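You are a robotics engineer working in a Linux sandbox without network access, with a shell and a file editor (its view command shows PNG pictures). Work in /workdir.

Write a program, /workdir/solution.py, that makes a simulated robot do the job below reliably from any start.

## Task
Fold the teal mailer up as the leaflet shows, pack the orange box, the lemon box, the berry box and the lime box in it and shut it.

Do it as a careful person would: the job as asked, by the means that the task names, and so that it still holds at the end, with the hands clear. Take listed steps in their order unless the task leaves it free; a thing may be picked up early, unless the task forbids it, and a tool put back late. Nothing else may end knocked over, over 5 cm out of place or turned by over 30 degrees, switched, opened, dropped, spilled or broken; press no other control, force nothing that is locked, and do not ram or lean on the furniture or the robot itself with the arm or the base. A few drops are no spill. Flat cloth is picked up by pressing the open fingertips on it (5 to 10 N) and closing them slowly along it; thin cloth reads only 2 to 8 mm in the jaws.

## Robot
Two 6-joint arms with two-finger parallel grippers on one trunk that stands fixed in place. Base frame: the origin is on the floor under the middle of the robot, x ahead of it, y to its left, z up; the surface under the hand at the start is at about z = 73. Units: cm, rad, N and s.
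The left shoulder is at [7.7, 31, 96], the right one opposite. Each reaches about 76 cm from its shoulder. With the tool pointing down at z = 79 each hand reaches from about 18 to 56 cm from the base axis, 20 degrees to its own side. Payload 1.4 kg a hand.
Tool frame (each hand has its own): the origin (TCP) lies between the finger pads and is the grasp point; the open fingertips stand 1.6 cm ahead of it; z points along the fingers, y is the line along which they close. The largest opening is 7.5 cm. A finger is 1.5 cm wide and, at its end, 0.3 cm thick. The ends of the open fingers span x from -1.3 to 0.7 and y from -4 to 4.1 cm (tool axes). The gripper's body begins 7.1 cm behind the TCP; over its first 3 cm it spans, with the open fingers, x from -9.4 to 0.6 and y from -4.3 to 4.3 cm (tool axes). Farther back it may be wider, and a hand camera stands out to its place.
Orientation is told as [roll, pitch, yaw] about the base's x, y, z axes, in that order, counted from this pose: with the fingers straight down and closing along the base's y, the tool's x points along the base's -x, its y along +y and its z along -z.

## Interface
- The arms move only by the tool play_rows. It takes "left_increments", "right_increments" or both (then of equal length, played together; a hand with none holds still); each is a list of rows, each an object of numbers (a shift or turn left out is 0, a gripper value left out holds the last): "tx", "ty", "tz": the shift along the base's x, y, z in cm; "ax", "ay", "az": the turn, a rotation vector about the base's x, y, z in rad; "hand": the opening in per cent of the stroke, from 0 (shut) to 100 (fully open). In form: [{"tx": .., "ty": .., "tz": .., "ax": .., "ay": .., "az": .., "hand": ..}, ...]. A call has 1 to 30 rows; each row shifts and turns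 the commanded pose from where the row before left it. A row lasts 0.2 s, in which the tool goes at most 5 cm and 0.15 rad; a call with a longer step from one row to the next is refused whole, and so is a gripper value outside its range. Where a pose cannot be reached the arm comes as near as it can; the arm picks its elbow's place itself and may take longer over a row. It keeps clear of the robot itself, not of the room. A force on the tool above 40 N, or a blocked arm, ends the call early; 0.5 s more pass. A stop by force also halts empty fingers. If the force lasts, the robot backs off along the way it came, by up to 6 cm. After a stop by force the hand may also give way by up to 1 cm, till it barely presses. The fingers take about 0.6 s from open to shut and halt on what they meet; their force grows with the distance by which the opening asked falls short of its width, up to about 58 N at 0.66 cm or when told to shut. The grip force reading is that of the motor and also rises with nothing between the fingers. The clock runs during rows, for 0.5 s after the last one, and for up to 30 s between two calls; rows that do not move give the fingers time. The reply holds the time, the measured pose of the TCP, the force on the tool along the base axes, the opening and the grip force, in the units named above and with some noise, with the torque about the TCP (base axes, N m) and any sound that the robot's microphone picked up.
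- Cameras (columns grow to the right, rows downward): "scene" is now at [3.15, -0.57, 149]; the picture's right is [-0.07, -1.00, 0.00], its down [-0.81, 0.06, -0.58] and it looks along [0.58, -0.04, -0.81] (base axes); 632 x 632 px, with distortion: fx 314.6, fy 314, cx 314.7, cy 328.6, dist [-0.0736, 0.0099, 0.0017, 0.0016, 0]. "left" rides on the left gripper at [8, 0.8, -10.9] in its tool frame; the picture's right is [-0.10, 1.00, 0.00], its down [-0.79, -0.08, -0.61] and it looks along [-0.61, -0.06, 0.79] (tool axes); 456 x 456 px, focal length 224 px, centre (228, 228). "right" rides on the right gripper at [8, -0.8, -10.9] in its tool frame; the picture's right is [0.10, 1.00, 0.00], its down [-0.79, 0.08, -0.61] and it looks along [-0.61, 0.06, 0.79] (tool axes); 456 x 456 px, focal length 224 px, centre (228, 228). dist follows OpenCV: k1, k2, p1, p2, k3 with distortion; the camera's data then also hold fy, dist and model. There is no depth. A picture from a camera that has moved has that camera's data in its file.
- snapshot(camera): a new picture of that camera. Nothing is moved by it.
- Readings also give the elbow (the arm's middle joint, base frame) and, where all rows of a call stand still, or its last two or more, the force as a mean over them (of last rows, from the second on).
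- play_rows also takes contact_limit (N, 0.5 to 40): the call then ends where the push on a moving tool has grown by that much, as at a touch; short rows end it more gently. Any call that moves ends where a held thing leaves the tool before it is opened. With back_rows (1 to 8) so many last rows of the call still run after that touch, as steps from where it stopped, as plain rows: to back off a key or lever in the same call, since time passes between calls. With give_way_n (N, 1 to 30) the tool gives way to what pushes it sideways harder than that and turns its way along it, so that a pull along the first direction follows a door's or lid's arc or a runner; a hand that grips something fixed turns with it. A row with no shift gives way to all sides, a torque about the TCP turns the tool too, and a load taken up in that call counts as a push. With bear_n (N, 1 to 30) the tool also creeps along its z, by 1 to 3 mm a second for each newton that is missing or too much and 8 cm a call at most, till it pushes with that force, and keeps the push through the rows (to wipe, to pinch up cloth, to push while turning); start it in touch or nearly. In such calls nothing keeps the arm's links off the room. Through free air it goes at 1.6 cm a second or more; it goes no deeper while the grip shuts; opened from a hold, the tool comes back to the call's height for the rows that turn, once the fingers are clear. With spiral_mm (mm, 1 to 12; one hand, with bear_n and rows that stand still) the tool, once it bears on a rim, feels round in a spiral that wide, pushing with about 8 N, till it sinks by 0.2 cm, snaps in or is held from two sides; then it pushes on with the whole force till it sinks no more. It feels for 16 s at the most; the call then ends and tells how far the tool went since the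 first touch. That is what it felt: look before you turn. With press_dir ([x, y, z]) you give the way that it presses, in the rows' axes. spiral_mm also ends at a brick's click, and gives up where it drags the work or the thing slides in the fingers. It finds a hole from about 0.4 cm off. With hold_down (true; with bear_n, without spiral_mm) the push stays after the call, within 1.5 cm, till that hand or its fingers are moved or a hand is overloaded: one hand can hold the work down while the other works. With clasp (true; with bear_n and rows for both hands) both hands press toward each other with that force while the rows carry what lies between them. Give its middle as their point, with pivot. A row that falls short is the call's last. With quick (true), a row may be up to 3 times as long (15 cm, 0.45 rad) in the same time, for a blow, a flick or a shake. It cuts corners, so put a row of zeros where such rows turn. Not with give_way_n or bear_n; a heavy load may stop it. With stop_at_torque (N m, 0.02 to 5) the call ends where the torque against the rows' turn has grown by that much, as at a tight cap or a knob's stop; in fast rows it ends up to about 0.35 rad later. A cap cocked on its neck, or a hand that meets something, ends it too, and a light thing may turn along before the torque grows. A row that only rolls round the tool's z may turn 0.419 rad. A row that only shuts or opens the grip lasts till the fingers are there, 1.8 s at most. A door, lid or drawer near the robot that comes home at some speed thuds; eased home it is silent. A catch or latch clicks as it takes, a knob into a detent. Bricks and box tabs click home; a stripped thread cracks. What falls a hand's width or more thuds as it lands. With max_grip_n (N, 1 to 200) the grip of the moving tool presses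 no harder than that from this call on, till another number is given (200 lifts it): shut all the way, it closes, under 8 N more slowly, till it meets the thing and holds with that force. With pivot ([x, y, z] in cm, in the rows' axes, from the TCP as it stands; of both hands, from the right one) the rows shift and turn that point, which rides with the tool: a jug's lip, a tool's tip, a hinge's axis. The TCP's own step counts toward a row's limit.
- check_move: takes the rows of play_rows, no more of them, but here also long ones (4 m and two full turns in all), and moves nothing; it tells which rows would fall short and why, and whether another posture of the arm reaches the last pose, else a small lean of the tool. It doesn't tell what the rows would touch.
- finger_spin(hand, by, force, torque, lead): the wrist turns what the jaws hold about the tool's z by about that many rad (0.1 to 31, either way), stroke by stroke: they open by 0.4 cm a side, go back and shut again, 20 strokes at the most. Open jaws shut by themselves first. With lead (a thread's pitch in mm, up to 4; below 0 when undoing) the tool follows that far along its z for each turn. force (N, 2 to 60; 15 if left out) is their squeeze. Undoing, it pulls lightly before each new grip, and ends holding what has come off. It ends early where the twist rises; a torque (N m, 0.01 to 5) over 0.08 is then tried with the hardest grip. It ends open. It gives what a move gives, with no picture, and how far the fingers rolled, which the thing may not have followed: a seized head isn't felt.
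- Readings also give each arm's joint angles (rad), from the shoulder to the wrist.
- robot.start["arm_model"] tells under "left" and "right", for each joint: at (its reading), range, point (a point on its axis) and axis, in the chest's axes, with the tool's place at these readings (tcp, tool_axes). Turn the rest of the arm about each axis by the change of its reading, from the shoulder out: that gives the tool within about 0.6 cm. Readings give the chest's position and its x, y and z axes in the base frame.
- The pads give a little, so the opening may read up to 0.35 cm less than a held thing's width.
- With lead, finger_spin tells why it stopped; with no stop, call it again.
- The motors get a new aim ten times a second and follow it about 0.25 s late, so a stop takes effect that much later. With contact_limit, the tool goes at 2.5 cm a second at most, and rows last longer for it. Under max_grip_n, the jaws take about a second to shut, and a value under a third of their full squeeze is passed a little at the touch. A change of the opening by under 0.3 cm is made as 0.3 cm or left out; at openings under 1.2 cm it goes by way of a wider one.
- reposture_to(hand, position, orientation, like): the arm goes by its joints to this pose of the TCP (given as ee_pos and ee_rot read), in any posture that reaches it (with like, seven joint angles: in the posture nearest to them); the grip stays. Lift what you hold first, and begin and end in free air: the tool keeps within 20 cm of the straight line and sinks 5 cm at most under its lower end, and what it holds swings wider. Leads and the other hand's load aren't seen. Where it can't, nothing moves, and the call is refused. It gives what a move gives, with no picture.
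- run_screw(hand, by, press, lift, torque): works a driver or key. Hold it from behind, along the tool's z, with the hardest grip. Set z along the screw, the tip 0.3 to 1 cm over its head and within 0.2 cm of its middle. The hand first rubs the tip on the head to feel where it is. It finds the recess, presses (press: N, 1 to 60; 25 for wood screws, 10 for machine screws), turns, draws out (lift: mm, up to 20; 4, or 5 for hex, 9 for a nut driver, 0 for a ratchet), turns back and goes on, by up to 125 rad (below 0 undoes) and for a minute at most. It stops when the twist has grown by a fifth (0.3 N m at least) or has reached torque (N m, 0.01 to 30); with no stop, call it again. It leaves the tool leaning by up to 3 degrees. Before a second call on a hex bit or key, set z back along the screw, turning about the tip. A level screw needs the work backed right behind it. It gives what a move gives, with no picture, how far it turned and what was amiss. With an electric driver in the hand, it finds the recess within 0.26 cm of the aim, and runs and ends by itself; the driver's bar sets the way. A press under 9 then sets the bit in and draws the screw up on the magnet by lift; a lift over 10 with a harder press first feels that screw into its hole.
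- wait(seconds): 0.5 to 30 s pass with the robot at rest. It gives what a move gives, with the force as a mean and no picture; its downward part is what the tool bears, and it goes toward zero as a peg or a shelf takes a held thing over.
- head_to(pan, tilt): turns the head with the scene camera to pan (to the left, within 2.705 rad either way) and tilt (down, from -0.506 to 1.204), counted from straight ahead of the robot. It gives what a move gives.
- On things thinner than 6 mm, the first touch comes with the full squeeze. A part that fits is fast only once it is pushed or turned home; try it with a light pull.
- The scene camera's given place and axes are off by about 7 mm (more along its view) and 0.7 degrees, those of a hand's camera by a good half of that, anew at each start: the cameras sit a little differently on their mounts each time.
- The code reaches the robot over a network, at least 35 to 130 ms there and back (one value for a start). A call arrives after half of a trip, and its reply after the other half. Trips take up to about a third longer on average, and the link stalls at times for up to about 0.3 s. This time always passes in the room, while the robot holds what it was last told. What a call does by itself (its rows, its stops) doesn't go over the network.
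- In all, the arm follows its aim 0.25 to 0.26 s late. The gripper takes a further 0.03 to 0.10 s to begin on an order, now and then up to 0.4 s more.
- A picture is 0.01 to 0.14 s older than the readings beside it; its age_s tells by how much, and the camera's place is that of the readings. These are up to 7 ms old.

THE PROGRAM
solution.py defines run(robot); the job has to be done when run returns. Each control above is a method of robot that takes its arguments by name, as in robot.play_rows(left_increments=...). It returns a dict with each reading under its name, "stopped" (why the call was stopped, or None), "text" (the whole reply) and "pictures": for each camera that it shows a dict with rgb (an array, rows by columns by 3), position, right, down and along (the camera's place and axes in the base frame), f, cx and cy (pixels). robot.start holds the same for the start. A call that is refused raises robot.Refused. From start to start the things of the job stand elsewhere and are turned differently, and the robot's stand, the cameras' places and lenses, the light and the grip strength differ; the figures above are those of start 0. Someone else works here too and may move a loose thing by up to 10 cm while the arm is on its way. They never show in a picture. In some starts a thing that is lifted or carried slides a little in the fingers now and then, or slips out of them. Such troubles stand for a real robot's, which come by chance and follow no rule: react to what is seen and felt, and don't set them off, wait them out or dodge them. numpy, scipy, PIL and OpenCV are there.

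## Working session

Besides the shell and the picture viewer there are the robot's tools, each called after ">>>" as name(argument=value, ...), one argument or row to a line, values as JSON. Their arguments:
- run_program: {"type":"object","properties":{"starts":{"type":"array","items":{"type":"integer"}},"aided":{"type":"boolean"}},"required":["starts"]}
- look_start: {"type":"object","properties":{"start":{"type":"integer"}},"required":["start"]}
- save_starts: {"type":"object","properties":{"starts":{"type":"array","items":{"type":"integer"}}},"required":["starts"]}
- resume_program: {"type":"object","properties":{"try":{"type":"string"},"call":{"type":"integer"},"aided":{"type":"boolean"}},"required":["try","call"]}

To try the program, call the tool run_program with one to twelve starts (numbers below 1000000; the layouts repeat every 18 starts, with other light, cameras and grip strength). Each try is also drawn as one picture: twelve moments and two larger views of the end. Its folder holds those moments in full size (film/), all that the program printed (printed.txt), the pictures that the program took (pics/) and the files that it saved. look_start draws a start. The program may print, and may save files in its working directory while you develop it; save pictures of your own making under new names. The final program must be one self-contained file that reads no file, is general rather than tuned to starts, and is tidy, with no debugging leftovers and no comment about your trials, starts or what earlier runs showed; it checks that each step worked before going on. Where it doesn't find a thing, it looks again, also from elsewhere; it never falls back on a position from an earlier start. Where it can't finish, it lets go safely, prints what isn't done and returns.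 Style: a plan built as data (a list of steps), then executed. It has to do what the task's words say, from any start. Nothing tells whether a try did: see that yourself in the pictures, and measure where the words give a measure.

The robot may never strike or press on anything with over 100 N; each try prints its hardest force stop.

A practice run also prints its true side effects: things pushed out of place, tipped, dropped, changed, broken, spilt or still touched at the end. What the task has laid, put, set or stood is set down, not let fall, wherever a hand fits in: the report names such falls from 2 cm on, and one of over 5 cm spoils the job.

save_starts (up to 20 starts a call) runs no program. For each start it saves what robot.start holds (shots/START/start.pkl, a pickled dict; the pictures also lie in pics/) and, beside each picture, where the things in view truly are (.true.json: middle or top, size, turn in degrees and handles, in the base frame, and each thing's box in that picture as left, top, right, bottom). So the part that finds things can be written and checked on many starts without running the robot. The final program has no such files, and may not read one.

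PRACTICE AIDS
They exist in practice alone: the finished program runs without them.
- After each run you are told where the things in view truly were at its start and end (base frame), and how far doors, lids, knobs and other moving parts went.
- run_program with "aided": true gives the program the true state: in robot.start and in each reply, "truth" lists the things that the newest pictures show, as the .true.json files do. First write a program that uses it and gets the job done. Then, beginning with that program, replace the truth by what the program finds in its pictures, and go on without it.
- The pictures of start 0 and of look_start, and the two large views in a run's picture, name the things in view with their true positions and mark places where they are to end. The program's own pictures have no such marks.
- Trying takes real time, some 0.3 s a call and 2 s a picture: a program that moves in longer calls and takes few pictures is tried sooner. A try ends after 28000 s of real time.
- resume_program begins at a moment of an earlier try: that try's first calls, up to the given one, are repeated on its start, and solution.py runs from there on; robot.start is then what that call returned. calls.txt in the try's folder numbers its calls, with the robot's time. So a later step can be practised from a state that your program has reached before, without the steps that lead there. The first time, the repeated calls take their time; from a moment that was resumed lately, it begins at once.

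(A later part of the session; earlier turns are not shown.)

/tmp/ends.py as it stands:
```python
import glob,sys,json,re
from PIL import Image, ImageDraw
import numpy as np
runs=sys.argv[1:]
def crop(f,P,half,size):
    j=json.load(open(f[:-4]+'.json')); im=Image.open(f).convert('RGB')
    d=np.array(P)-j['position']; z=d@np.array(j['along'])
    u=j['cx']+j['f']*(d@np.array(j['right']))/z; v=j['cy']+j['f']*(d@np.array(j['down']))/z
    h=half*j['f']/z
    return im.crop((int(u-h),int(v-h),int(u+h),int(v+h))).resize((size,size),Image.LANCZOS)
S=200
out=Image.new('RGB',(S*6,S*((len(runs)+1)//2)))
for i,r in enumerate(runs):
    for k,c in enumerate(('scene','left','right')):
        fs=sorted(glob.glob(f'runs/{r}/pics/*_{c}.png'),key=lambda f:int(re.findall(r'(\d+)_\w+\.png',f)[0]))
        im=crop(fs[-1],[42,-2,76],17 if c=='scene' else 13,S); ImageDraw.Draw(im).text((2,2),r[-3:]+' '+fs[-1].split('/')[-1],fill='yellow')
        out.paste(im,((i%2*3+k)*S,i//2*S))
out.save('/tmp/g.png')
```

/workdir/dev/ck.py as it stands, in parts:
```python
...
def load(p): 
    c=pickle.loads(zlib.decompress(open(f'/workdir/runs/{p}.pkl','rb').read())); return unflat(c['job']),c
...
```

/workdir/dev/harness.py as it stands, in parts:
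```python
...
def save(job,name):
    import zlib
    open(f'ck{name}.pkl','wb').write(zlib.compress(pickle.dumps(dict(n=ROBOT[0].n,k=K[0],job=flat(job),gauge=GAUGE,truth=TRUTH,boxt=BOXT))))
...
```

>>> run_program(
  starts=[130,131,132,133,134,135,136,137,138,139],
)

```text
start 130: the program ran to its end; ended at 1695 s after 921 calls; force stops 0; side effects: none; picture: runs/190_start130/film.png
truly, at the start (base frame, cm): teal mailer middle [41.3, -4.6, 73.1], turned -123.0 degrees; orange box middle [55.4, 28.7, 73.9], turned 22.0 degrees; teal mailer inside top [41.6, -4.9, 73.2], turned -123.0 degrees; berry box middle [67.8, 20.0, 73.9], turned -137.0 degrees; lime box middle [64.4, -16.7, 74.0], turned -178.0 degrees; teal mailer right front ear middle [29.7, -9.2, 73.1], turned to -0.0 degrees (shut 90.0, open 0.0); teal mailer right outer wall middle [35.4, -13.7, 73.1], turned to -0.0 degrees (shut 90.0, open 0.0); teal mailer right wall top middle [33.9, -16.0, 73.1], turned to -0.0 degrees (shut 90.0, open 0.0); teal mailer right inner wall middle [32.4, -18.2, 73.1], turned to -0.0 degrees (shut 90.0, open 0.0); teal mailer front wall middle [35.1, -0.6, 73.1], turned to -0.0 degrees (shut 90.0, open 0.0); teal mailer right back ear middle [41.8, -17.1, 73.1], turned to 0.0 degrees (shut 90.0, open 0.0); teal mailer back wall middle [47.5, -8.7, 73.1], turned to -0.0 degrees (shut 90.0, open 0.0); teal mailer right lid wing middle [48.7, -20.5, 73.1], turned to 0.0 degrees (shut 90.0, open 0.0); teal mailer left front ear middle [40.8, 7.8, 73.1], turned to -0.0 degrees (shut 90.0, open 0.0); teal mailer left outer wall middle [47.2, 4.4, 73.1], turned to -0.0 degrees (shut 90.0, open 0.0); teal mailer lid middle [53.6, -12.7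, 73.1], turned to -0.0 degrees (shut 90.0, open 0.0)
truly, at the end (base frame, cm): flask cup middle [52.5, -60.0, 89.6], turned -90.0 degrees; cracked liner middle [54.5, -44.0, 81.7], turned 90.0 degrees; flask casing middle [52.5, -60.0, 80.5], turned -90.0 degrees; mill crank middle [54.0, 55.3, 76.1], turned -90.0 degrees; ring burr middle [48.5, 63.5, 74.3], turned -120.0 degrees; teal mailer left wall top middle [43.3, 10.2, 78.1], turned to 92.1 degrees (shut 90.0, open 0.0); teal mailer left outer wall middle [43.3, 10.5, 75.6], turned to 89.5 degrees (shut 90.0, open 0.0); teal mailer left inner wall middle [43.3, 10.0, 75.7], turned to 87.1 degrees (shut 90.0, open 0.0); domed thumb nut middle [60.0, 52.0, 75.0], turned 90.0 degrees; teal mailer right wall top middle [42.6, -5.9, 78.1], turned to 87.9 degrees (shut 90.0, open 0.0)
truly, parts that move: teal mailer right front ear turns from 90 (shut) to 0 (open) degrees: -0 at the start, -27.7 to 154.6 on the way, 89.4 at the end; teal mailer right outer wall turns from 90 (shut) to 0 (open) degrees: -0 at the start, -0.2 to 90.6 on the way, 89.5 at the end; teal mailer right wall top turns from 90 (shut) to 0 (open) degrees: -0 at the start, -0.1 to 98.4 on the way, 87.9 at the end; teal mailer right inner wall turns from 90 (shut) to 0 (open) degrees: -0 at the start, -0 to 108.4 on the way, 91.3 at the end; teal mailer front wall turns from 90 (shut) to 0 (open) degrees: -0 at the start, -0 to 149.6 on the way, 89.1 at the end; teal mailer right back ear turns from 90 (shut) to 0 (open) degrees: 0 at the start, -9.9 to 138.6 on the way, 89.4 at the end; teal mailer back wall turns from 90 (shut) to 0 (open) degrees: -0 at the start, -0.1 to 145.4 on the way, 90.3 at the end; teal mailer right lid wing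 turns from 90 (shut) to 0 (open) degrees: 0 at the start, -20.4 to 152.2 on the way, 89.9 at the end
move the boxes aside: the box is not in the jaws
pack the orange box: a pose was out of reach

start 131: the program ran to its end; ended at 1320 s after 704 calls; force stops 0; side effects: none; picture: runs/190_start131/film.png
truly, at the start (base frame, cm): teal mailer middle [37.2, 0.6, 73.1], turned -57.0 degrees; orange box middle [46.4, 32.7, 73.9], turned 145.0 degrees; teal mailer inside top [37.6, 0.8, 73.2], turned -57.0 degrees; lemon box middle [54.5, -17.8, 73.9], turned -93.0 degrees; berry box middle [61.9, 18.7, 73.9], turned -51.0 degrees; lime box middle [52.3, -29.8, 73.9], turned 125.0 degrees; teal mailer left back ear middle [37.9, 13.1, 73.1], turned to 0.0 degrees (shut 90.0, open 0.0); teal mailer right front ear middle [36.6, -11.8, 73.1], turned to -0.0 degrees (shut 90.0, open 0.0); teal mailer left wall top middle [29.9, 12.0, 73.1], turned to -0.0 degrees (shut 90.0, open 0.0); teal mailer left inner wall middle [28.5, 14.3, 73.1], turned to -0.0 degrees (shut 90.0, open 0.0); teal mailer front wall middle [31.0, -3.3, 73.1], turned to 0.0 degrees (shut 90.0, open 0.0); teal mailer left outer wall middle [31.4, 9.7, 73.1], turned to -0.0 degrees (shut 90.0, open 0.0); teal mailer left lid wing middle [44.7, 16.4, 73.1], turned to 0.0 degrees (shut 90.0, open 0.0); teal mailer right outer wall middle [43.1, -8.5, 73.1], turned to -0.0 degrees (shut 90.0, open 0.0); teal mailer right wall top middle [44.5, -10.8, 73.1], turned to -0.0 degrees (shut 90.0, open 0.0); teal mailer back wall middle [43.5, 4.6, 73.1], turned to -0.0 degrees (shut 90.0, open 0.0)
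truly, at the end (base frame, cm): flask cup middle [47.5, -60.0, 89.6], turned -90.0 degrees; cracked liner middle [49.5, -44.0, 81.7], turned 90.0 degrees; flask casing middle [47.5, -60.0, 80.5], turned -90.0 degrees; mill crank middle [49.0, 55.3, 76.1], turned -90.0 degrees; ring burr middle [43.5, 63.5, 74.3], turned -120.0 degrees; domed thumb nut middle [55.0, 52.0, 75.0], turned 90.0 degrees; teal mailer left wall top middle [42.2, 10.2, 78.1], turned to 90.3 degrees (shut 90.0, open 0.0); parts board middle [55.0, 55.0, 74.1], turned -90.0 degrees; setting wheel middle [55.0, 58.3, 74.4], turned 90.0 degrees; teal mailer left outer wall middle [42.2, 10.4, 75.6], turned to 89.5 degrees (shut 90.0, open 0.0); teal mailer left inner wall middle [42.2, 9.9, 75.7], turned to 88.9 degrees (shut 90.0, open 0.0); mill spindle middle [61.0, 58.5, 80.0], turned 90.0 degrees; teal mailer right wall top middle [43.0, -5.9, 78.1], turned to 93.4 degrees (shut 90.0, open 0.0); cone burr middle [61.0, 52.0, 75.1], turned 90.0 degrees
truly, parts that move: teal mailer left back ear turns from 90 (shut) to 0 (open) degrees: 0 at the start, -6.7 to 144.2 on the way, 89.4 at the end; teal mailer right front ear turns from 90 (shut) to 0 (open) degrees: -0 at the start, -27.7 to 155 on the way, 89.4 at the end; teal mailer left wall top turns from 90 (shut) to 0 (open) degrees: -0 at the start, -1.4 to 102.7 on the way, 90.3 at the end; teal mailer left inner wall turns from 90 (shut) to 0 (open) degrees: -0 at the start, -0 to 108.7 on the way, 88.9 at the end; teal mailer front wall turns from 90 (shut) to 0 (open) degrees: 0 at the start, 0 to 149.5 on the way, 89.1 at the end; teal mailer left outer wall turns from 90 (shut) to 0 (open) degrees: -0 at the start, -1.6 to 90.5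 on the way, 89.5 at the end; teal mailer left lid wing turns from 90 (shut) to 0 (open) degrees: 0 at the start, 0 to 153.9 on the way, 90.3 at the end; teal mailer right outer wall turns from 90 (shut) to 0 (open) degrees: -0 at the start, -0.2 to 90.6 on the way, 89.5 at the end
lift the left side's edge: a move was cut short: stopped in row 4 (left hand): the held thing left the tool; the commanded pose is now the measured one

start 132: the program ran to its end; ended at 1652 s after 851 calls; force stops 0; side effects: none; picture: runs/190_start132/film.png
truly, at the start (base frame, cm): teal mailer middle [33.7, -12.1, 73.1], turned -125.0 degrees; orange box middle [38.4, 22.9, 73.9], turned 16.0 degrees; teal mailer inside top [34.0, -12.3, 73.2], turned -125.0 degrees; lemon box middle [35.7, -34.9, 73.9], turned 110.0 degrees; berry box middle [59.0, 20.3, 73.9], turned 101.0 degrees; lime box middle [51.1, -29.2, 74.1], turned 41.0 degrees; teal mailer right lid wing middle [40.5, -28.2, 73.1], turned to 0.0 degrees (shut 90.0, open 0.0); teal mailer right back ear middle [33.8, -24.6, 73.1], turned to 0.0 degrees (shut 90.0, open 0.0); teal mailer left front ear middle [33.6, 0.3, 73.1], turned to -0.0 degrees (shut 90.0, open 0.0); teal mailer right outer wall middle [27.5, -21.0, 73.1], turned to 0.0 degrees (shut 90.0, open 0.0); teal mailer left inner wall middle [43.0, 1.1, 73.1], turned to -0.0 degrees (shut 90.0, open 0.0); teal mailer right wall top middle [25.9, -23.2, 73.1], turned to -0.0 degrees (shut 90.0, open 0.0); teal mailer left wall top middle [41.4, -1.0, 73.1], turned to -0.0 degrees (shut 90.0, open 0.0); teal mailer lid middle [45.7, -20.5, 73.1], turned to -0.0 degrees (shut 90.0, open 0.0); teal mailer right inner wall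 middle [24.4, -25.4, 73.1], turned to -0.0 degrees (shut 90.0, open 0.0); teal mailer back wall middle [39.7, -16.4, 73.1], turned to -0.0 degrees (shut 90.0, open 0.0)
truly, at the end (base frame, cm): cracked liner middle [39.5, -49.0, 81.7], turned 90.0 degrees; flask cup middle [37.5, -65.0, 89.6], turned -90.0 degrees; mill crank middle [39.0, 50.3, 76.1], turned -90.0 degrees; domed thumb nut middle [45.0, 47.0, 75.0], turned 90.0 degrees; ring burr middle [33.5, 58.5, 74.3], turned -120.0 degrees; flask casing middle [37.5, -65.0, 80.5], turned -90.0 degrees; parts board middle [45.0, 50.0, 74.1], turned -90.0 degrees; setting wheel middle [45.0, 53.3, 74.4], turned 90.0 degrees; mill spindle middle [51.0, 53.5, 80.0], turned 90.0 degrees; cone burr middle [51.0, 47.0, 75.1], turned 90.0 degrees; teal mailer right wall top middle [43.6, -9.4, 78.1], turned to 91.5 degrees (shut 90.0, open 0.0); mill body middle [47.0, 70.0, 76.5], turned -90.0 degrees; teal mailer right outer wall middle [43.6, -9.6, 75.6], turned to 89.5 degrees (shut 90.0, open 0.0); teal mailer right inner wall middle [43.6, -9.1, 75.7], turned to 87.7 degrees (shut 90.0, open 0.0); teal mailer left wall top middle [43.4, 6.8, 78.1], turned to 86.6 degrees (shut 90.0, open 0.0)
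truly, parts that move: teal mailer right lid wing turns from 90 (shut) to 0 (open) degrees: 0 at the start, -19.5 to 141.3 on the way, 88.8 at the end; teal mailer right back ear turns from 90 (shut) to 0 (open) degrees: 0 at the start, -6.4 to 145.4 on the way, 89.4 at the end; teal mailer left front ear turns from 90 (shut) to 0 (open) degrees: -0 at the start, -27.8 to 147.8 on the way, 89.4 at the end; teal mailer right outer wall turns from 90 (shut) to 0 (open) degrees: 0 at the start, -0.2 to 90.5 on the way, 89.5 at the end; teal mailer left inner wall turns from 90 (shut) to 0 (open) degrees: -0 at the start, -0 to 109.8 on the way, 92.6 at the end; teal mailer right wall top turns from 90 (shut) to 0 (open) degrees: -0 at the start, -0.3 to 102.3 on the way, 91.5 at the end; teal mailer left wall top turns from 90 (shut) to 0 (open) degrees: -0 at the start, -0.6 to 101.5 on the way, 86.6 at the end; teal mailer lid turns from 90 (shut) to 0 (open) degrees: -0 at the start, -42.9 to 91.1 on the way, 91.1 at the end
lift the right side's edge: a move was cut short: stopped in row 4 (right hand): the held thing left the tool; the commanded pose is now the measured one
lift the left side's edge: a move was cut short: stopped in row 4 (left hand): the held thing left the tool; the commanded pose is now the measured one
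roll the left side over and latch it: the finger did not get under the side's edge

start 133: the program ran to its end; ended at 1809 s after 997 calls; force stops 0; side effects: none; picture: runs/190_start133/film.png
truly, at the start (base frame, cm): teal mailer middle [36.0, -8.8, 73.1], turned -61.0 degrees; orange box middle [50.0, 10.5, 74.0], turned 128.0 degrees; teal mailer inside top [36.3, -8.6, 73.2], turned -61.0 degrees; lemon box middle [37.3, -39.4, 73.9], turned -88.0 degrees; berry box middle [36.0, 17.2, 73.9], turned -20.0 degrees; lime box middle [51.9, -27.5, 73.9], turned 174.0 degrees; teal mailer left wall top middle [29.4, 3.0, 73.1], turned to 0.0 degrees (shut 90.0, open 0.0); teal mailer left inner wall middle [28.2, 5.4, 73.1], turned to 0.0 degrees (shut 90.0, open 0.0); teal mailer left outer wall middle [30.8, 0.6, 73.1], turned to 0.0 degrees (shut 90.0, open 0.0); teal mailer left front ear middle [24.7, -3.4, 73.1], turned to -0.0 degrees (shut 90.0, open 0.0); teal mailer left back ear middle [37.4, 3.5, 73.1], turned to 0.0 degrees (shut 90.0, open 0.0); teal mailer front wall middle [29.5, -12.4, 73.1], turned to -0.0 degrees (shut 90.0, open 0.0); teal mailer back wall middle [42.5, -5.3, 73.1], turned to -0.0 degrees (shut 90.0, open 0.0); teal mailer left lid wing middle [44.5, 6.5, 73.1], turned to 0.0 degrees (shut 90.0, open 0.0); teal mailer lid middle [48.8, -1.7, 73.1], turned to -0.0 degrees (shut 90.0, open 0.0); flask cup middle [42.5, -70.0, 89.6], turned -90.0 degrees
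truly, at the end (base frame, cm): cracked liner middle [44.5, -54.0, 81.7], turned 90.0 degrees; mill crank middle [44.0, 45.3, 76.1], turned -90.0 degrees; ring burr middle [38.5, 53.5, 74.3], turned -120.0 degrees; domed thumb nut middle [50.0, 42.0, 75.0], turned 90.0 degrees; flask cup middle [42.5, -70.0, 89.6], turned -90.0 degrees; setting wheel middle [50.0, 48.3, 74.4], turned 90.0 degrees; parts board middle [50.0, 45.0, 74.1], turned -90.0 degrees; mill spindle middle [56.0, 48.5, 80.0], turned 90.0 degrees; teal mailer right wall top middle [41.7, -13.5, 78.1], turned to 92.2 degrees (shut 90.0, open 0.0); cone burr middle [56.0, 42.0, 75.1], turned 90.0 degrees; flask casing middle [42.5, -70.0, 80.5], turned -90.0 degrees; teal mailer right outer wall middle [41.7, -13.7, 75.6], turned to 89.5 degrees (shut 90.0, open 0.0); teal mailer right inner wall middle [41.7, -13.2, 75.7], turned to 86.9 degrees (shut 90.0, open 0.0); mill body middle [52.0, 65.0, 76.5], turned -90.0 degrees; teal mailer front wall middle [36.3, -5.7, 75.6], turned to 89.1 degrees (shut 90.0, open 0.0); teal mailer lid middle [41.3, -5.4, 77.9], turned to 91.1 degrees (shut 90.0, open 0.0)
truly, parts that move: teal mailer left wall top turns from 90 (shut) to 0 (open) degrees: 0 at the start, -0.7 to 103 on the way, 91.7 at the end; teal mailer left inner wall turns from 90 (shut) to 0 (open) degrees: 0 at the start, 0 to 103.6 on the way, 87.5 at the end; teal mailer left outer wall turns from 90 (shut) to 0 (open) degrees: 0 at the start, -2.9 to 90.5 on the way, 89.5 at the end; teal mailer left front ear turns from 90 (shut) to 0 (open) degrees: -0 at the start, -25.3 to 154.8 on the way, 89.4 at the end; teal mailer left back ear turns from 90 (shut) to 0 (open) degrees: 0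 at the start, -7.3 to 140.1 on the way, 89.4 at the end; teal mailer front wall turns from 90 (shut) to 0 (open) degrees: -0 at the start, -0.1 to 148 on the way, 89.1 at the end; teal mailer back wall turns from 90 (shut) to 0 (open) degrees: -0 at the start, -0.2 to 144 on the way, 91.5 at the end; teal mailer left lid wing turns from 90 (shut) to 0 (open) degrees: 0 at the start, 0 to 153.1 on the way, 90.4 at the end
lift the right side's edge: a move was cut short: stopped in row 4 (right hand): the held thing left the tool; the commanded pose is now the measured one
roll the left side over and latch it: the finger did not get under the side's edge

start 134: the program ran to its end; ended at 1409 s after 747 calls; force stops 0; side effects: none; picture: runs/190_start134/film.png
truly, at the start (base frame, cm): teal mailer middle [36.9, 8.8, 73.1], turned -57.0 degrees; orange box middle [42.0, 25.8, 74.1], turned -125.0 degrees; teal mailer inside top [37.2, 9.1, 73.2], turned -57.0 degrees; lemon box middle [47.0, -19.9, 73.9], turned -121.0 degrees; berry box middle [53.1, 21.6, 74.1], turned -150.0 degrees; lime box middle [59.1, -20.2, 73.9], turned 76.0 degrees; flask cup middle [42.5, -60.0, 89.6], turned -90.0 degrees; cracked liner middle [44.5, -44.0, 81.7], turned 90.0 degrees; flask casing middle [42.5, -60.0, 80.5], turned -90.0 degrees; teal mailer left outer wall middle [31.1, 17.9, 73.1], turned to 0.0 degrees (shut 90.0, open 0.0); teal mailer left back ear middle [37.5, 21.3, 73.1], turned to 0.1 degrees (shut 90.0, open 0.0); teal mailer left wall top middle [29.6, 20.2, 73.1], turned to 0.0 degrees (shut 90.0, open 0.0); teal mailer left inner wall middle [28.2, 22.5, 73.1], turned to 0.0 degrees (shut 90.0, open 0.0); teal mailer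 back wall middle [43.1, 12.8, 73.1], turned to -0.0 degrees (shut 90.0, open 0.0); teal mailer left front ear middle [25.3, 13.5, 73.1], turned to -0.0 degrees (shut 90.0, open 0.0); teal mailer left lid wing middle [44.4, 24.6, 73.1], turned to -0.0 degrees (shut 90.0, open 0.0)
truly, at the end (base frame, cm): flask cup middle [42.5, -60.0, 89.6], turned -90.0 degrees; cracked liner middle [44.5, -44.0, 81.7], turned 90.0 degrees; flask casing middle [42.5, -60.0, 80.5], turned -90.0 degrees; mill crank middle [44.0, 55.3, 76.1], turned -90.0 degrees; domed thumb nut middle [50.0, 52.0, 75.0], turned 90.0 degrees; ring burr middle [38.5, 63.5, 74.3], turned -120.0 degrees; parts board middle [50.0, 55.0, 74.1], turned -90.0 degrees; mill spindle middle [56.0, 58.5, 80.0], turned 90.0 degrees; cone burr middle [56.0, 52.0, 75.1], turned 90.0 degrees; teal mailer left wall top middle [43.1, 9.8, 78.1], turned to 92.1 degrees (shut 90.0, open 0.0); teal mailer left outer wall middle [43.1, 10.1, 75.6], turned to 89.5 degrees (shut 90.0, open 0.0); teal mailer left inner wall middle [43.1, 9.6, 75.7], turned to 87.1 degrees (shut 90.0, open 0.0); teal mailer right wall top middle [43.0, -6.3, 78.1], turned to 91.3 degrees (shut 90.0, open 0.0)
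truly, parts that move: teal mailer left outer wall turns from 90 (shut) to 0 (open) degrees: 0 at the start, -1.1 to 90.5 on the way, 89.5 at the end; teal mailer left back ear turns from 90 (shut) to 0 (open) degrees: 0.1 at the start, -7.2 to 146.9 on the way, 89.4 at the end; teal mailer left wall top turns from 90 (shut) to 0 (open) degrees: 0 at the start, -1.4 to 101.7 on the way, 92.1 at the end; teal mailer left inner wall turns from 90 (shut) to 0 (open) degrees: 0 at the start, 0 to 109.2 on the way, 87.1 at the end; teal mailer back wall turns from 90 (shut) to 0 (open) degrees: -0 at the start, -0.1 to 144 on the way, 90.8 at the end; teal mailer left front ear turns from 90 (shut) to 0 (open) degrees: -0 at the start, -28.1 to 153.7 on the way, 89.4 at the end; teal mailer left lid wing turns from 90 (shut) to 0 (open) degrees: -0 at the start, -0 to 134.6 on the way, 88.8 at the end; teal mailer front wall turns from 90 (shut) to 0 (open) degrees: -0 at the start, -0 to 150 on the way, 89.1 at the end

start 135: the program ran to its end; ended at 1695 s after 892 calls; force stops 0; side effects: none; picture: runs/190_start135/film.png
truly, at the start (base frame, cm): teal mailer middle [28.0, -2.5, 73.1], turned -90.0 degrees; orange box middle [39.0, 30.8, 73.9], turned 124.0 degrees; teal mailer inside top [28.4, -2.5, 73.2], turned -90.0 degrees; lemon box middle [38.3, -18.2, 73.9], turned -162.0 degrees; berry box middle [50.4, 26.1, 73.9], turned -176.0 degrees; lime box middle [52.3, -29.6, 73.9], turned 120.0 degrees; teal mailer right outer wall middle [28.0, -13.3, 73.1], turned to -0.0 degrees (shut 90.0, open 0.0); teal mailer right back ear middle [35.2, -12.6, 73.1], turned to 0.0 degrees (shut 90.0, open 0.0); teal mailer right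 wall top middle [28.0, -16.0, 73.1], turned to -0.0 degrees (shut 90.0, open 0.0); teal mailer right inner wall middle [28.0, -18.7, 73.1], turned to -0.0 degrees (shut 90.0, open 0.0); teal mailer back wall middle [35.4, -2.5, 73.1], turned to -0.0 degrees (shut 90.0, open 0.0); teal mailer right front ear middle [20.8, -12.6, 73.1], turned to -0.0 degrees (shut 90.0, open 0.0); teal mailer right lid wing middle [42.9, -11.8, 73.1], turned to 0.0 degrees (shut 90.0, open 0.0); teal mailer left inner wall middle [28.1, 13.7, 73.1], turned to -0.0 degrees (shut 90.0, open 0.0); teal mailer left wall top middle [28.1, 11.1, 73.1], turned to -0.0 degrees (shut 90.0, open 0.0); teal mailer front wall middle [20.7, -2.4, 73.1], turned to 0.0 degrees (shut 90.0, open 0.0)
truly, at the end (base frame, cm): teal mailer middle [42.4, -1.3, 73.1], turned -89.0 degrees; cracked liner middle [39.5, -49.0, 81.7], turned 90.0 degrees; flask cup middle [37.5, -65.0, 89.6], turned -90.0 degrees; mill crank middle [39.0, 50.3, 76.1], turned -90.0 degrees; domed thumb nut middle [45.0, 47.0, 75.0], turned 90.0 degrees; ring burr middle [33.5, 58.5, 74.3], turned -120.0 degrees; flask casing middle [37.5, -65.0, 80.5], turned -90.0 degrees; parts board middle [45.0, 50.0, 74.1], turned -90.0 degrees; setting wheel middle [45.0, 53.3, 74.4], turned 90.0 degrees; cone burr middle [51.0, 47.0, 75.1], turned 90.0 degrees; teal mailer right wall top middle [42.5, -9.3, 78.1], turned to 88.6 degrees (shut 90.0, open 0.0); teal mailer right lid wing middle [42.0, -8.8, 77.4], turned to 88.3 degrees (shut 90.0, open 0.0); mill body middle [47.0, 70.0, 76.5], turned -90.0 degrees; teal mailer right outer wall middle [42.5, -9.6, 75.6], turned to 89.5 degrees (shut 90.0, open 0.0); teal mailer left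 wall top middle [42.3, 6.8, 78.1], turned to 87.3 degrees (shut 90.0, open 0.0); teal mailer left lid wing middle [41.9, 6.0, 77.4], turned to 95.7 degrees (shut 90.0, open 0.0)
truly, parts that move: teal mailer right outer wall turns from 90 (shut) to 0 (open) degrees: -0 at the start, -0.2 to 90.6 on the way, 89.5 at the end; teal mailer right back ear turns from 90 (shut) to 0 (open) degrees: 0 at the start, -8.4 to 142.9 on the way, 89.4 at the end; teal mailer right wall top turns from 90 (shut) to 0 (open) degrees: -0 at the start, -0.1 to 101.7 on the way, 88.6 at the end; teal mailer right inner wall turns from 90 (shut) to 0 (open) degrees: -0 at the start, -0.1 to 107.6 on the way, 90.5 at the end; teal mailer back wall turns from 90 (shut) to 0 (open) degrees: -0 at the start, -0.2 to 144.6 on the way, 90.3 at the end; teal mailer right front ear turns from 90 (shut) to 0 (open) degrees: -0 at the start, -26.2 to 154.5 on the way, 89.4 at the end; teal mailer right lid wing turns from 90 (shut) to 0 (open) degrees: 0 at the start, -19.6 to 141.1 on the way, 88.3 at the end; teal mailer left inner wall turns from 90 (shut) to 0 (open) degrees: -0 at the start, -1.2 to 109 on the way, 91.9 at the end
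roll the left side over and latch it: the finger did not get under the side's edge
roll the left side over and latch it: the finger did not get under the side's edge
pack the orange box: the box is not in the jaws
Stopped: could not press the lid shut. Not done: press the lid shut.

start 136: the program ran to its end; ended at 1870 s after 1038 calls; force stops 0; side effects: none; picture: runs/190_start136/film.png
truly, at the start (base frame, cm): teal mailer middle [43.1, -2.2, 73.1], turned 40.0 degrees; orange box middle [62.1, 13.2, 73.9], turned -167.0 degrees; teal mailer inside top [42.9, -1.9, 73.2], turned 40.0 degrees; lemon box middle [56.5, -44.8, 73.9], turned 177.0 degrees; berry box middle [67.2, 22.1, 73.9], turned 8.0 degrees; lime box middle [53.9, -30.7, 73.9], turned -55.0 degrees; ring burr middle [43.5, 53.5, 74.3], turned -120.0 degrees; teal mailer left inner wall middle [30.7, -12.6, 73.1], turned to -0.0 degrees (shut 90.0, open 0.0); mill crank middle [49.0, 45.3, 76.1], turned -90.0 degrees; teal mailer left front ear middle [40.0, -14.3, 73.1], turned to -0.0 degrees (shut 90.0, open 0.0); teal mailer left wall top middle [32.8, -10.9, 73.1], turned to -0.0 degrees (shut 90.0, open 0.0); teal mailer left outer wall middle [34.9, -9.2, 73.1], turned to -0.0 degrees (shut 90.0, open 0.0); setting wheel middle [55.0, 48.3, 74.4], turned 90.0 degrees; teal mailer left back ear middle [30.7, -3.2, 73.1], turned to 0.0 degrees (shut 90.0, open 0.0); domed thumb nut middle [55.0, 42.0, 75.0], turned 90.0 degrees; parts board middle [55.0, 45.0, 74.1], turned -90.0 degrees
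truly, at the end (base frame, cm): cracked liner middle [49.5, -54.0, 81.7], turned 90.0 degrees; ring burr middle [43.5, 53.5, 74.3], turned -120.0 degrees; mill crank middle [49.0, 45.3, 76.1], turned -90.0 degrees; flask cup middle [47.5, -70.0, 89.6], turned -90.0 degrees; domed thumb nut middle [55.0, 42.0, 75.0], turned 90.0 degrees; teal mailer right wall top middle [42.9, -13.8, 78.1], turned to 90.5 degrees (shut 90.0, open 0.0); setting wheel middle [55.0, 48.3, 74.4], turned 90.0 degrees; parts board middle [55.0, 45.0, 74.1], turned -90.0 degrees; teal mailer right outer wall middle [42.9, -14.1, 75.6], turned to 89.5 degrees (shut 90.0, open 0.0); mill spindle middle [61.0, 48.5, 80.0], turned 90.0 degrees; teal mailer right inner wall middle [42.9, -13.5, 75.7], turned to 88.7 degrees (shut 90.0, open 0.0); flask casing middle [47.5, -70.0, 80.5], turned -90.0 degrees; cone burr middle [61.0, 42.0, 75.1], turned 90.0 degrees; teal mailer front wall middle [38.0, -5.8, 75.6], turned to 89.1 degrees (shut 90.0, open 0.0); teal mailer lid middle [42.9, -5.7, 77.9], turned to 91.0 degrees (shut 90.0, open 0.0)
truly, parts that move: teal mailer left inner wall turns from 90 (shut) to 0 (open) degrees: -0 at the start, -0 to 108.1 on the way, 91 at the end; teal mailer left front ear turns from 90 (shut) to 0 (open) degrees: -0 at the start, -31 to 154.7 on the way, 89.4 at the end; teal mailer left wall top turns from 90 (shut) to 0 (open) degrees: -0 at the start, -1.5 to 103.4 on the way, 88.2 at the end; teal mailer left outer wall turns from 90 (shut) to 0 (open) degrees: -0 at the start, -2.7 to 90.5 on the way, 89.5 at the end; teal mailer left back ear turns from 90 (shut) to 0 (open) degrees: 0 at the start, -6.4 to 144.5 on the way, 89.4 at the end;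 teal mailer tuck flap turns from 90 (shut) to 0 (open) degrees: -0 at the start, -0 to 128.9 on the way, 88.5 at the end; teal mailer right lid wing turns from 90 (shut) to 0 (open) degrees: 0 at the start, -19.8 to 154.8 on the way, 91.3 at the end; teal mailer back wall turns from 90 (shut) to 0 (open) degrees: -0 at the start, -0.2 to 143.5 on the way, 90.1 at the end
lift the left side's edge: a move was cut short: stopped in row 4 (left hand): the held thing left the tool; the commanded pose is now the measured one
roll the left side over and latch it: the finger did not get under the side's edge
roll the left side over and latch it: the finger did not get under the side's edge

start 137: the program ran to its end; ended at 1692 s after 901 calls; force stops 0; side effects: none; picture: runs/190_start137/film.png
truly, at the start (base frame, cm): teal mailer middle [28.3, -8.4, 73.1], turned -90.0 degrees; orange box middle [26.4, 13.1, 73.9], turned -13.0 degrees; teal mailer inside top [28.7, -8.3, 73.2], turned -90.0 degrees; lemon box middle [42.1, -37.9, 73.9], turned -35.0 degrees; berry box middle [43.9, 6.7, 74.0], turned 130.0 degrees; lime box middle [25.2, -37.6, 73.9], turned 4.0 degrees; teal mailer left outer wall middle [28.3, 2.4, 73.1], turned to 0.0 degrees (shut 90.0, open 0.0); teal mailer left wall top middle [28.2, 5.2, 73.1], turned to 0.0 degrees (shut 90.0, open 0.0); teal mailer left inner wall middle [28.2, 7.8, 73.1], turned to 0.0 degrees (shut 90.0, open 0.0); teal mailer left front ear middle [21.0, 1.8, 73.1], turned to -0.0 degrees (shut 90.0, open 0.0); teal mailer left back ear middle [35.5, 1.8, 73.1], turned to 0.0 degrees (shut 90.0, open 0.0); teal mailer front wall middle [20.9, -8.4, 73.1], turned to -0.0 degrees (shut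 90.0, open 0.0); teal mailer back wall middle [35.7, -8.3, 73.1], turned to -0.0 degrees (shut 90.0, open 0.0); teal mailer left lid wing middle [43.1, 1.0, 73.1], turned to -0.0 degrees (shut 90.0, open 0.0); teal mailer right inner wall middle [28.3, -24.5, 73.1], turned to -0.0 degrees (shut 90.0, open 0.0); teal mailer right wall top middle [28.3, -21.9, 73.1], turned to -0.0 degrees (shut 90.0, open 0.0)
truly, at the end (base frame, cm): mill crank middle [39.0, 40.3, 76.1], turned -90.0 degrees; ring burr middle [33.5, 48.5, 74.3], turned -120.0 degrees; cracked liner middle [39.5, -59.0, 81.7], turned 90.0 degrees; domed thumb nut middle [45.0, 37.0, 75.0], turned 90.0 degrees; mill spindle middle [51.0, 43.5, 80.0], turned 90.0 degrees; setting wheel middle [45.0, 43.3, 74.4], turned 90.0 degrees; parts board middle [45.0, 40.0, 74.1], turned -90.0 degrees; cone burr middle [51.0, 37.0, 75.1], turned 90.0 degrees; mill body middle [47.0, 60.0, 76.5], turned -90.0 degrees; flask cup middle [37.5, -75.0, 89.6], turned -90.0 degrees; teal mailer right wall top middle [43.1, -12.9, 78.1], turned to 92.9 degrees (shut 90.0, open 0.0); teal mailer right outer wall middle [43.1, -13.2, 75.6], turned to 89.5 degrees (shut 90.0, open 0.0); teal mailer right inner wall middle [43.1, -12.7, 75.6], turned to 86.3 degrees (shut 90.0, open 0.0); flask casing middle [37.5, -75.0, 80.5], turned -90.0 degrees; grounds drawer middle [38.0, 74.0, 75.0], turned -90.0 degrees
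truly, parts that move: teal mailer left outer wall turns from 90 (shut) to 0 (open) degrees: 0 at the start, -2.4 to 90.5 on the way, 89.5 at the end; teal mailer left wall top turns from 90 (shut) to 0 (open) degrees: 0 at the start, -1.3 to 103.6 on the way, 92 at the end; teal mailer left inner wall turns from 90 (shut) to 0 (open) degrees: 0 at the start, 0 to 107.8 on the way, 87.2 at the end; teal mailer left front ear turns from 90 (shut) to 0 (open) degrees: -0 at the start, -32 to 150.4 on the way, 89.4 at the end; teal mailer left back ear turns from 90 (shut) to 0 (open) degrees: 0 at the start, -13 to 145.4 on the way, 89.4 at the end; teal mailer front wall turns from 90 (shut) to 0 (open) degrees: -0 at the start, -0 to 150.8 on the way, 89.3 at the end; teal mailer back wall turns from 90 (shut) to 0 (open) degrees: -0 at the start, -0.3 to 146.9 on the way, 90.5 at the end; teal mailer left lid wing turns from 90 (shut) to 0 (open) degrees: -0 at the start, -0 to 153.2 on the way, 90.3 at the end
lift the right side's edge: a move was cut short: stopped in row 4 (right hand): the held thing left the tool; the commanded pose is now the measured one
roll the left side over and latch it: the finger did not get under the side's edge
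move the boxes aside: the box is not in the jaws

start 138: the program ran to its end; ended at 1488 s after 805 calls; force stops 0; side effects: none; picture: runs/190_start138/film.png
truly, at the start (base frame, cm): teal mailer middle [31.2, 6.3, 73.1], turned -92.0 degrees; orange box middle [33.1, 23.4, 74.1], turned -13.0 degrees; teal mailer inside top [31.6, 6.3, 73.2], turned -92.0 degrees; lemon box middle [41.0, -21.9, 73.9], turned -172.0 degrees; berry box middle [52.9, 13.2, 74.1], turned 14.0 degrees; lime box middle [37.4, -30.5, 73.9], turned 88.0 degrees; teal mailer left back ear middle [38.8, 16.1, 73.1], turned to 0.0 degrees (shut 90.0, open 0.0); teal mailer left outer wall middle [31.6, 17.1, 73.1], turned to -0.0 degrees (shut 90.0, open 0.0); teal mailer left wall top middle [31.7, 19.8, 73.1], turned to -0.0 degrees (shut 90.0, open 0.0); teal mailer left inner wall middle [31.9, 22.5, 73.1], turned to -0.0 degrees (shut 90.0, open 0.0); teal mailer right inner wall middle [30.5, -9.9, 73.1], turned to -0.0 degrees (shut 90.0, open 0.0); teal mailer left lid wing middle [46.4, 15.0, 73.1], turned to 0.0 degrees (shut 90.0, open 0.0); teal mailer back wall middle [38.6, 6.0, 73.1], turned to -0.0 degrees (shut 90.0, open 0.0); teal mailer right wall top middle [30.6, -7.2, 73.1], turned to -0.0 degrees (shut 90.0, open 0.0); teal mailer left front ear middle [24.4, 16.7, 73.1], turned to -0.0 degrees (shut 90.0, open 0.0); teal mailer right outer wall middle [30.7, -4.5, 73.1], turned to -0.0 degrees (shut 90.0, open 0.0)
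truly, at the end (base frame, cm): cracked liner middle [39.5, -49.0, 81.7], turned 90.0 degrees; flask cup middle [37.5, -65.0, 89.6], turned -90.0 degrees; mill crank middle [39.0, 50.3, 76.1], turned -90.0 degrees; domed thumb nut middle [45.0, 47.0, 75.0], turned 90.0 degrees; ring burr middle [33.5, 58.5, 74.3], turned -120.0 degrees; flask casing middle [37.5, -65.0, 80.5], turned -90.0 degrees; parts board middle [45.0, 50.0, 74.1], turned -90.0 degrees; mill spindle middle [51.0, 53.5, 80.0], turned 90.0 degrees; setting wheel middle [45.0, 53.3, 74.4], turned 90.0 degrees; cone burr middle [51.0, 47.0, 75.1], turned 90.0 degrees; teal mailer right wall top middle [42.9, -9.0, 78.1], turned to 92.9 degrees (shut 90.0, open 0.0); mill body middle [47.0, 70.0, 76.5], turned -90.0 degrees; teal mailer right outer wall middle [42.9, -9.2, 75.6], turned to 89.5 degrees (shut 90.0, open 0.0); teal mailer left wall top middle [42.3, 7.1, 78.1], turned to 89.5 degrees (shut 90.0, open 0.0); teal mailer right inner wall middle [42.9, -8.7, 75.6], turned to 86.2 degrees (shut 90.0, open 0.0); teal mailer left outer wall middle [42.3, 7.4, 75.6], turned to 89.5 degrees (shut 90.0, open 0.0)
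truly, parts that move: teal mailer left back ear turns from 90 (shut) to 0 (open) degrees: 0 at the start, -7.6 to 143.5 on the way, 89.4 at the end; teal mailer left outer wall turns from 90 (shut) to 0 (open) degrees: -0 at the start, -1.5 to 90.6 on the way, 89.5 at the end; teal mailer left wall top turns from 90 (shut) to 0 (open) degrees: -0 at the start, -0.7 to 103.1 on the way, 89.5 at the end; teal mailer left inner wall turns from 90 (shut) to 0 (open) degrees: -0 at the start, -0.7 to 107.5 on the way, 89.7 at the end; teal mailer right inner wall turns from 90 (shut) to 0 (open) degrees: -0 at the start, -0 to 107.3 on the way, 86.2 at the end; teal mailer left lid wing turns from 90 (shut) to 0 (open) degrees: 0 at the start, 0 to 152.2 on the way, 89.6 at the end; teal mailer back wall turns from 90 (shut) to 0 (open) degrees: -0 at the start, -0.2 to 144.2 on the way, 90.3 at the end; teal mailer right wall top turns from 90 (shut) to 0 (open) degrees: -0 at the start, -0.1 to 99.5 on the way, 92.9 at the end
lift the right side's edge: a move was cut short: stopped in row 4 (right hand): the held thing left the tool; the commanded pose is now the measured one
lift the left side's edge: a move was cut short: stopped in row 4 (left hand): the held thing left the tool; the commanded pose is now the measured one
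roll the left side over and latch it: the finger did not get under the side's edge

start 139: the program ran to its end; ended at 1438 s after 749 calls; force stops 0; side effects: none; picture: runs/190_start139/film.png
truly, at the start (base frame, cm): teal mailer middle [25.4, 5.1, 73.1], turned -85.0 degrees; orange box middle [48.3, 23.4, 73.9], turned -137.0 degrees; teal mailer inside top [25.8, 5.2, 73.2], turned -85.0 degrees; lemon box middle [35.0, -25.8, 73.9], turned -14.0 degrees; berry box middle [36.1, 34.0, 73.9], turned -129.0 degrees; lime box middle [54.0, -22.0, 73.9], turned -68.0 degrees; teal mailer left back ear middle [31.7, 15.8, 73.1], turned to 0.0 degrees (shut 90.0, open 0.0); teal mailer left lid wing middle [39.4, 15.6, 73.1], turned to 0.0 degrees (shut 90.0, open 0.0); teal mailer left outer wall middle [24.5, 15.9, 73.1], turned to -0.0 degrees (shut 90.0, open 0.0); teal mailer back wall middle [32.8, 5.8, 73.1], turned to -0.0 degrees (shut 90.0, open 0.0); teal mailer lid middle [40.0, 6.4, 73.1], turned to -0.0 degrees (shut 90.0, open 0.0); teal mailer left wall top middle [24.3, 18.6, 73.1], turned to -0.0 degrees (shut 90.0, open 0.0); teal mailer left inner wall middle [24.0, 21.3, 73.1], turned to -0.0 degrees (shut 90.0, open 0.0); teal mailer right inner wall middle [26.7, -11.0, 73.1], turned to -0.0 degrees (shut 90.0, open 0.0); teal mailer right wall top middle [26.5, -8.3, 73.1], turned to -0.0 degrees (shut 90.0, open 0.0); teal mailer right back ear middle [33.4, -4.4, 73.1], turned to 0.0 degrees (shut 90.0, open 0.0)
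truly, at the end (base frame, cm): cracked liner middle [39.5, -44.0, 81.7], turned 90.0 degrees; flask cup middle [37.5, -60.0, 89.6], turned -90.0 degrees; flask casing middle [37.5, -60.0, 80.5], turned -90.0 degrees; mill crank middle [39.0, 55.3, 76.1], turned -90.0 degrees; domed thumb nut middle [45.0, 52.0, 75.0], turned 90.0 degrees; ring burr middle [33.5, 63.5, 74.3], turned -120.0 degrees; parts board middle [45.0, 55.0, 74.1], turned -90.0 degrees; setting wheel middle [45.0, 58.3, 74.4], turned 90.0 degrees; mill spindle middle [51.0, 58.5, 80.0], turned 90.0 degrees; cone burr middle [51.0, 52.0, 75.1], turned 90.0 degrees; teal mailer left wall top middle [41.1, 10.2, 78.1], turned to 90.5 degrees (shut 90.0, open 0.0); teal mailer left outer wall middle [41.1, 10.5, 75.6], turned to 89.5 degrees (shut 90.0, open 0.0); teal mailer right wall top middle [41.6, -5.9, 78.1], turned to 90.8 degrees (shut 90.0, open 0.0); teal mailer right outer wall middle [41.6, -6.1, 75.6], turned to 89.5 degrees (shut 90.0, open 0.0)
truly, parts that move: teal mailer left back ear turns from 90 (shut) to 0 (open) degrees: 0 at the start, -6.7 to 143.3 on the way, 89.4 at the end; teal mailer left lid wing turns from 90 (shut) to 0 (open) degrees: 0 at the start, 0 to 136.8 on the way, 88.8 at the end; teal mailer left outer wall turns from 90 (shut) to 0 (open) degrees: -0 at the start, -2.1 to 90.5 on the way, 89.5 at the end; teal mailer back wall turns from 90 (shut) to 0 (open) degrees: -0 at the start, -0.1 to 143.7 on the way, 90.4 at the end; teal mailer lid turns from 90 (shut) to 0 (open) degrees: -0 at the start, -40.8 to 91.1 on the way, 91 at the end; teal mailer left wall top turns from 90 (shut) to 0 (open) degrees: -0 at the start, -1.1 to 100.9 on the way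, 90.5 at the end; teal mailer left inner wall turns from 90 (shut) to 0 (open) degrees: -0 at the start, -0 to 108.8 on the way, 88.7 at the end; teal mailer right inner wall turns from 90 (shut) to 0 (open) degrees: -0 at the start, -0 to 108.3 on the way, 88.3 at the end
```

```bash
cd /workdir && python3 /tmp/ends.py 190_start13{0..9}
```

```text
(no output)
```

View /tmp/g.png

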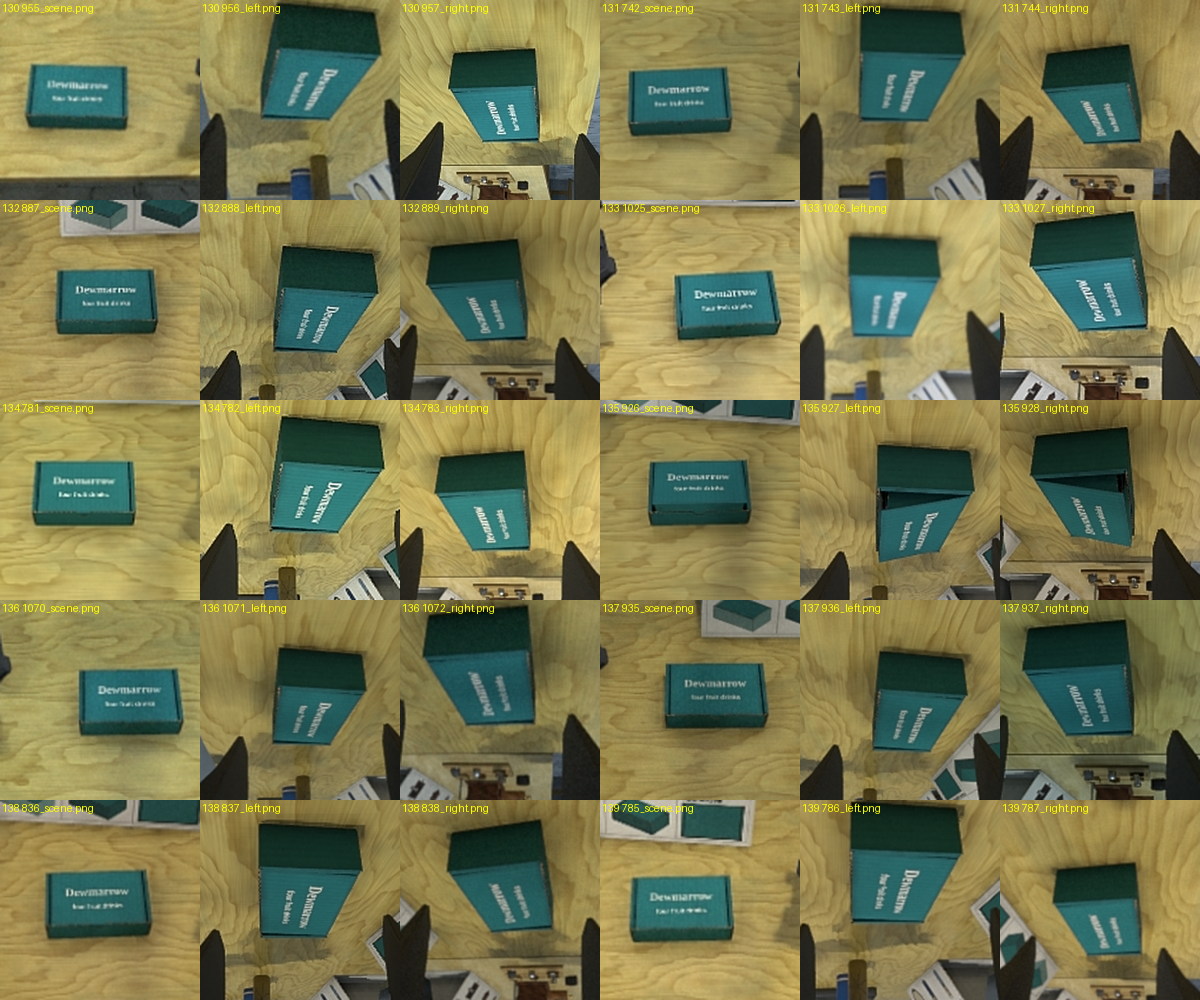

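```bash
cd /workdir && cat > /tmp/packed.py <<'E'
import glob,sys,json,re
from PIL import Image, ImageDraw
import numpy as np, cv2
def crop(f,P,half,size):
    j=json.load(open(f[:-4]+'.json')); im=Image.open(f).convert('RGB')
    d=np.array(P)-j['position']; z=d@np.array(j['along'])
    if z<5: return None
    u=j['cx']+j['f']*(d@np.array(j['right']))/z; v=j['cy']+j['f']*(d@np.array(j['down']))/z
    h=half*j['f']/z
    return im.crop((int(u-h),int(v-h),int(u+h),int(v+h))).resize((size,size),Image.LANCZOS)
S=150; N=9
runs=sys.argv[1:]
out=Image.new('RGB',(S*N,S*len(runs)))
for i,r in enumerate(runs):
    fs=sorted(glob.glob(f'runs/{r}/pics/*_scene.png'),key=lambda f:int(re.findall(r'(\d+)_\w+\.png',f)[0]))
    k0=-N-1 if '135' not in r else -N-4
    for k,f in enumerate(fs[k0:k0+N]):
        im=crop(f,[42,-2,76],15,S); ImageDraw.Draw(im).text((2,2),r[-3:]+' '+f.split('/')[-1][:4],fill='red')
        out.paste(im,(k*S,i*S))
out.save('/tmp/g2.png')
E
python3 /tmp/packed.py 190_start13{0..9}; cmp solution.py runs/190_start135/solution.py && echo same
```

```text
same
```

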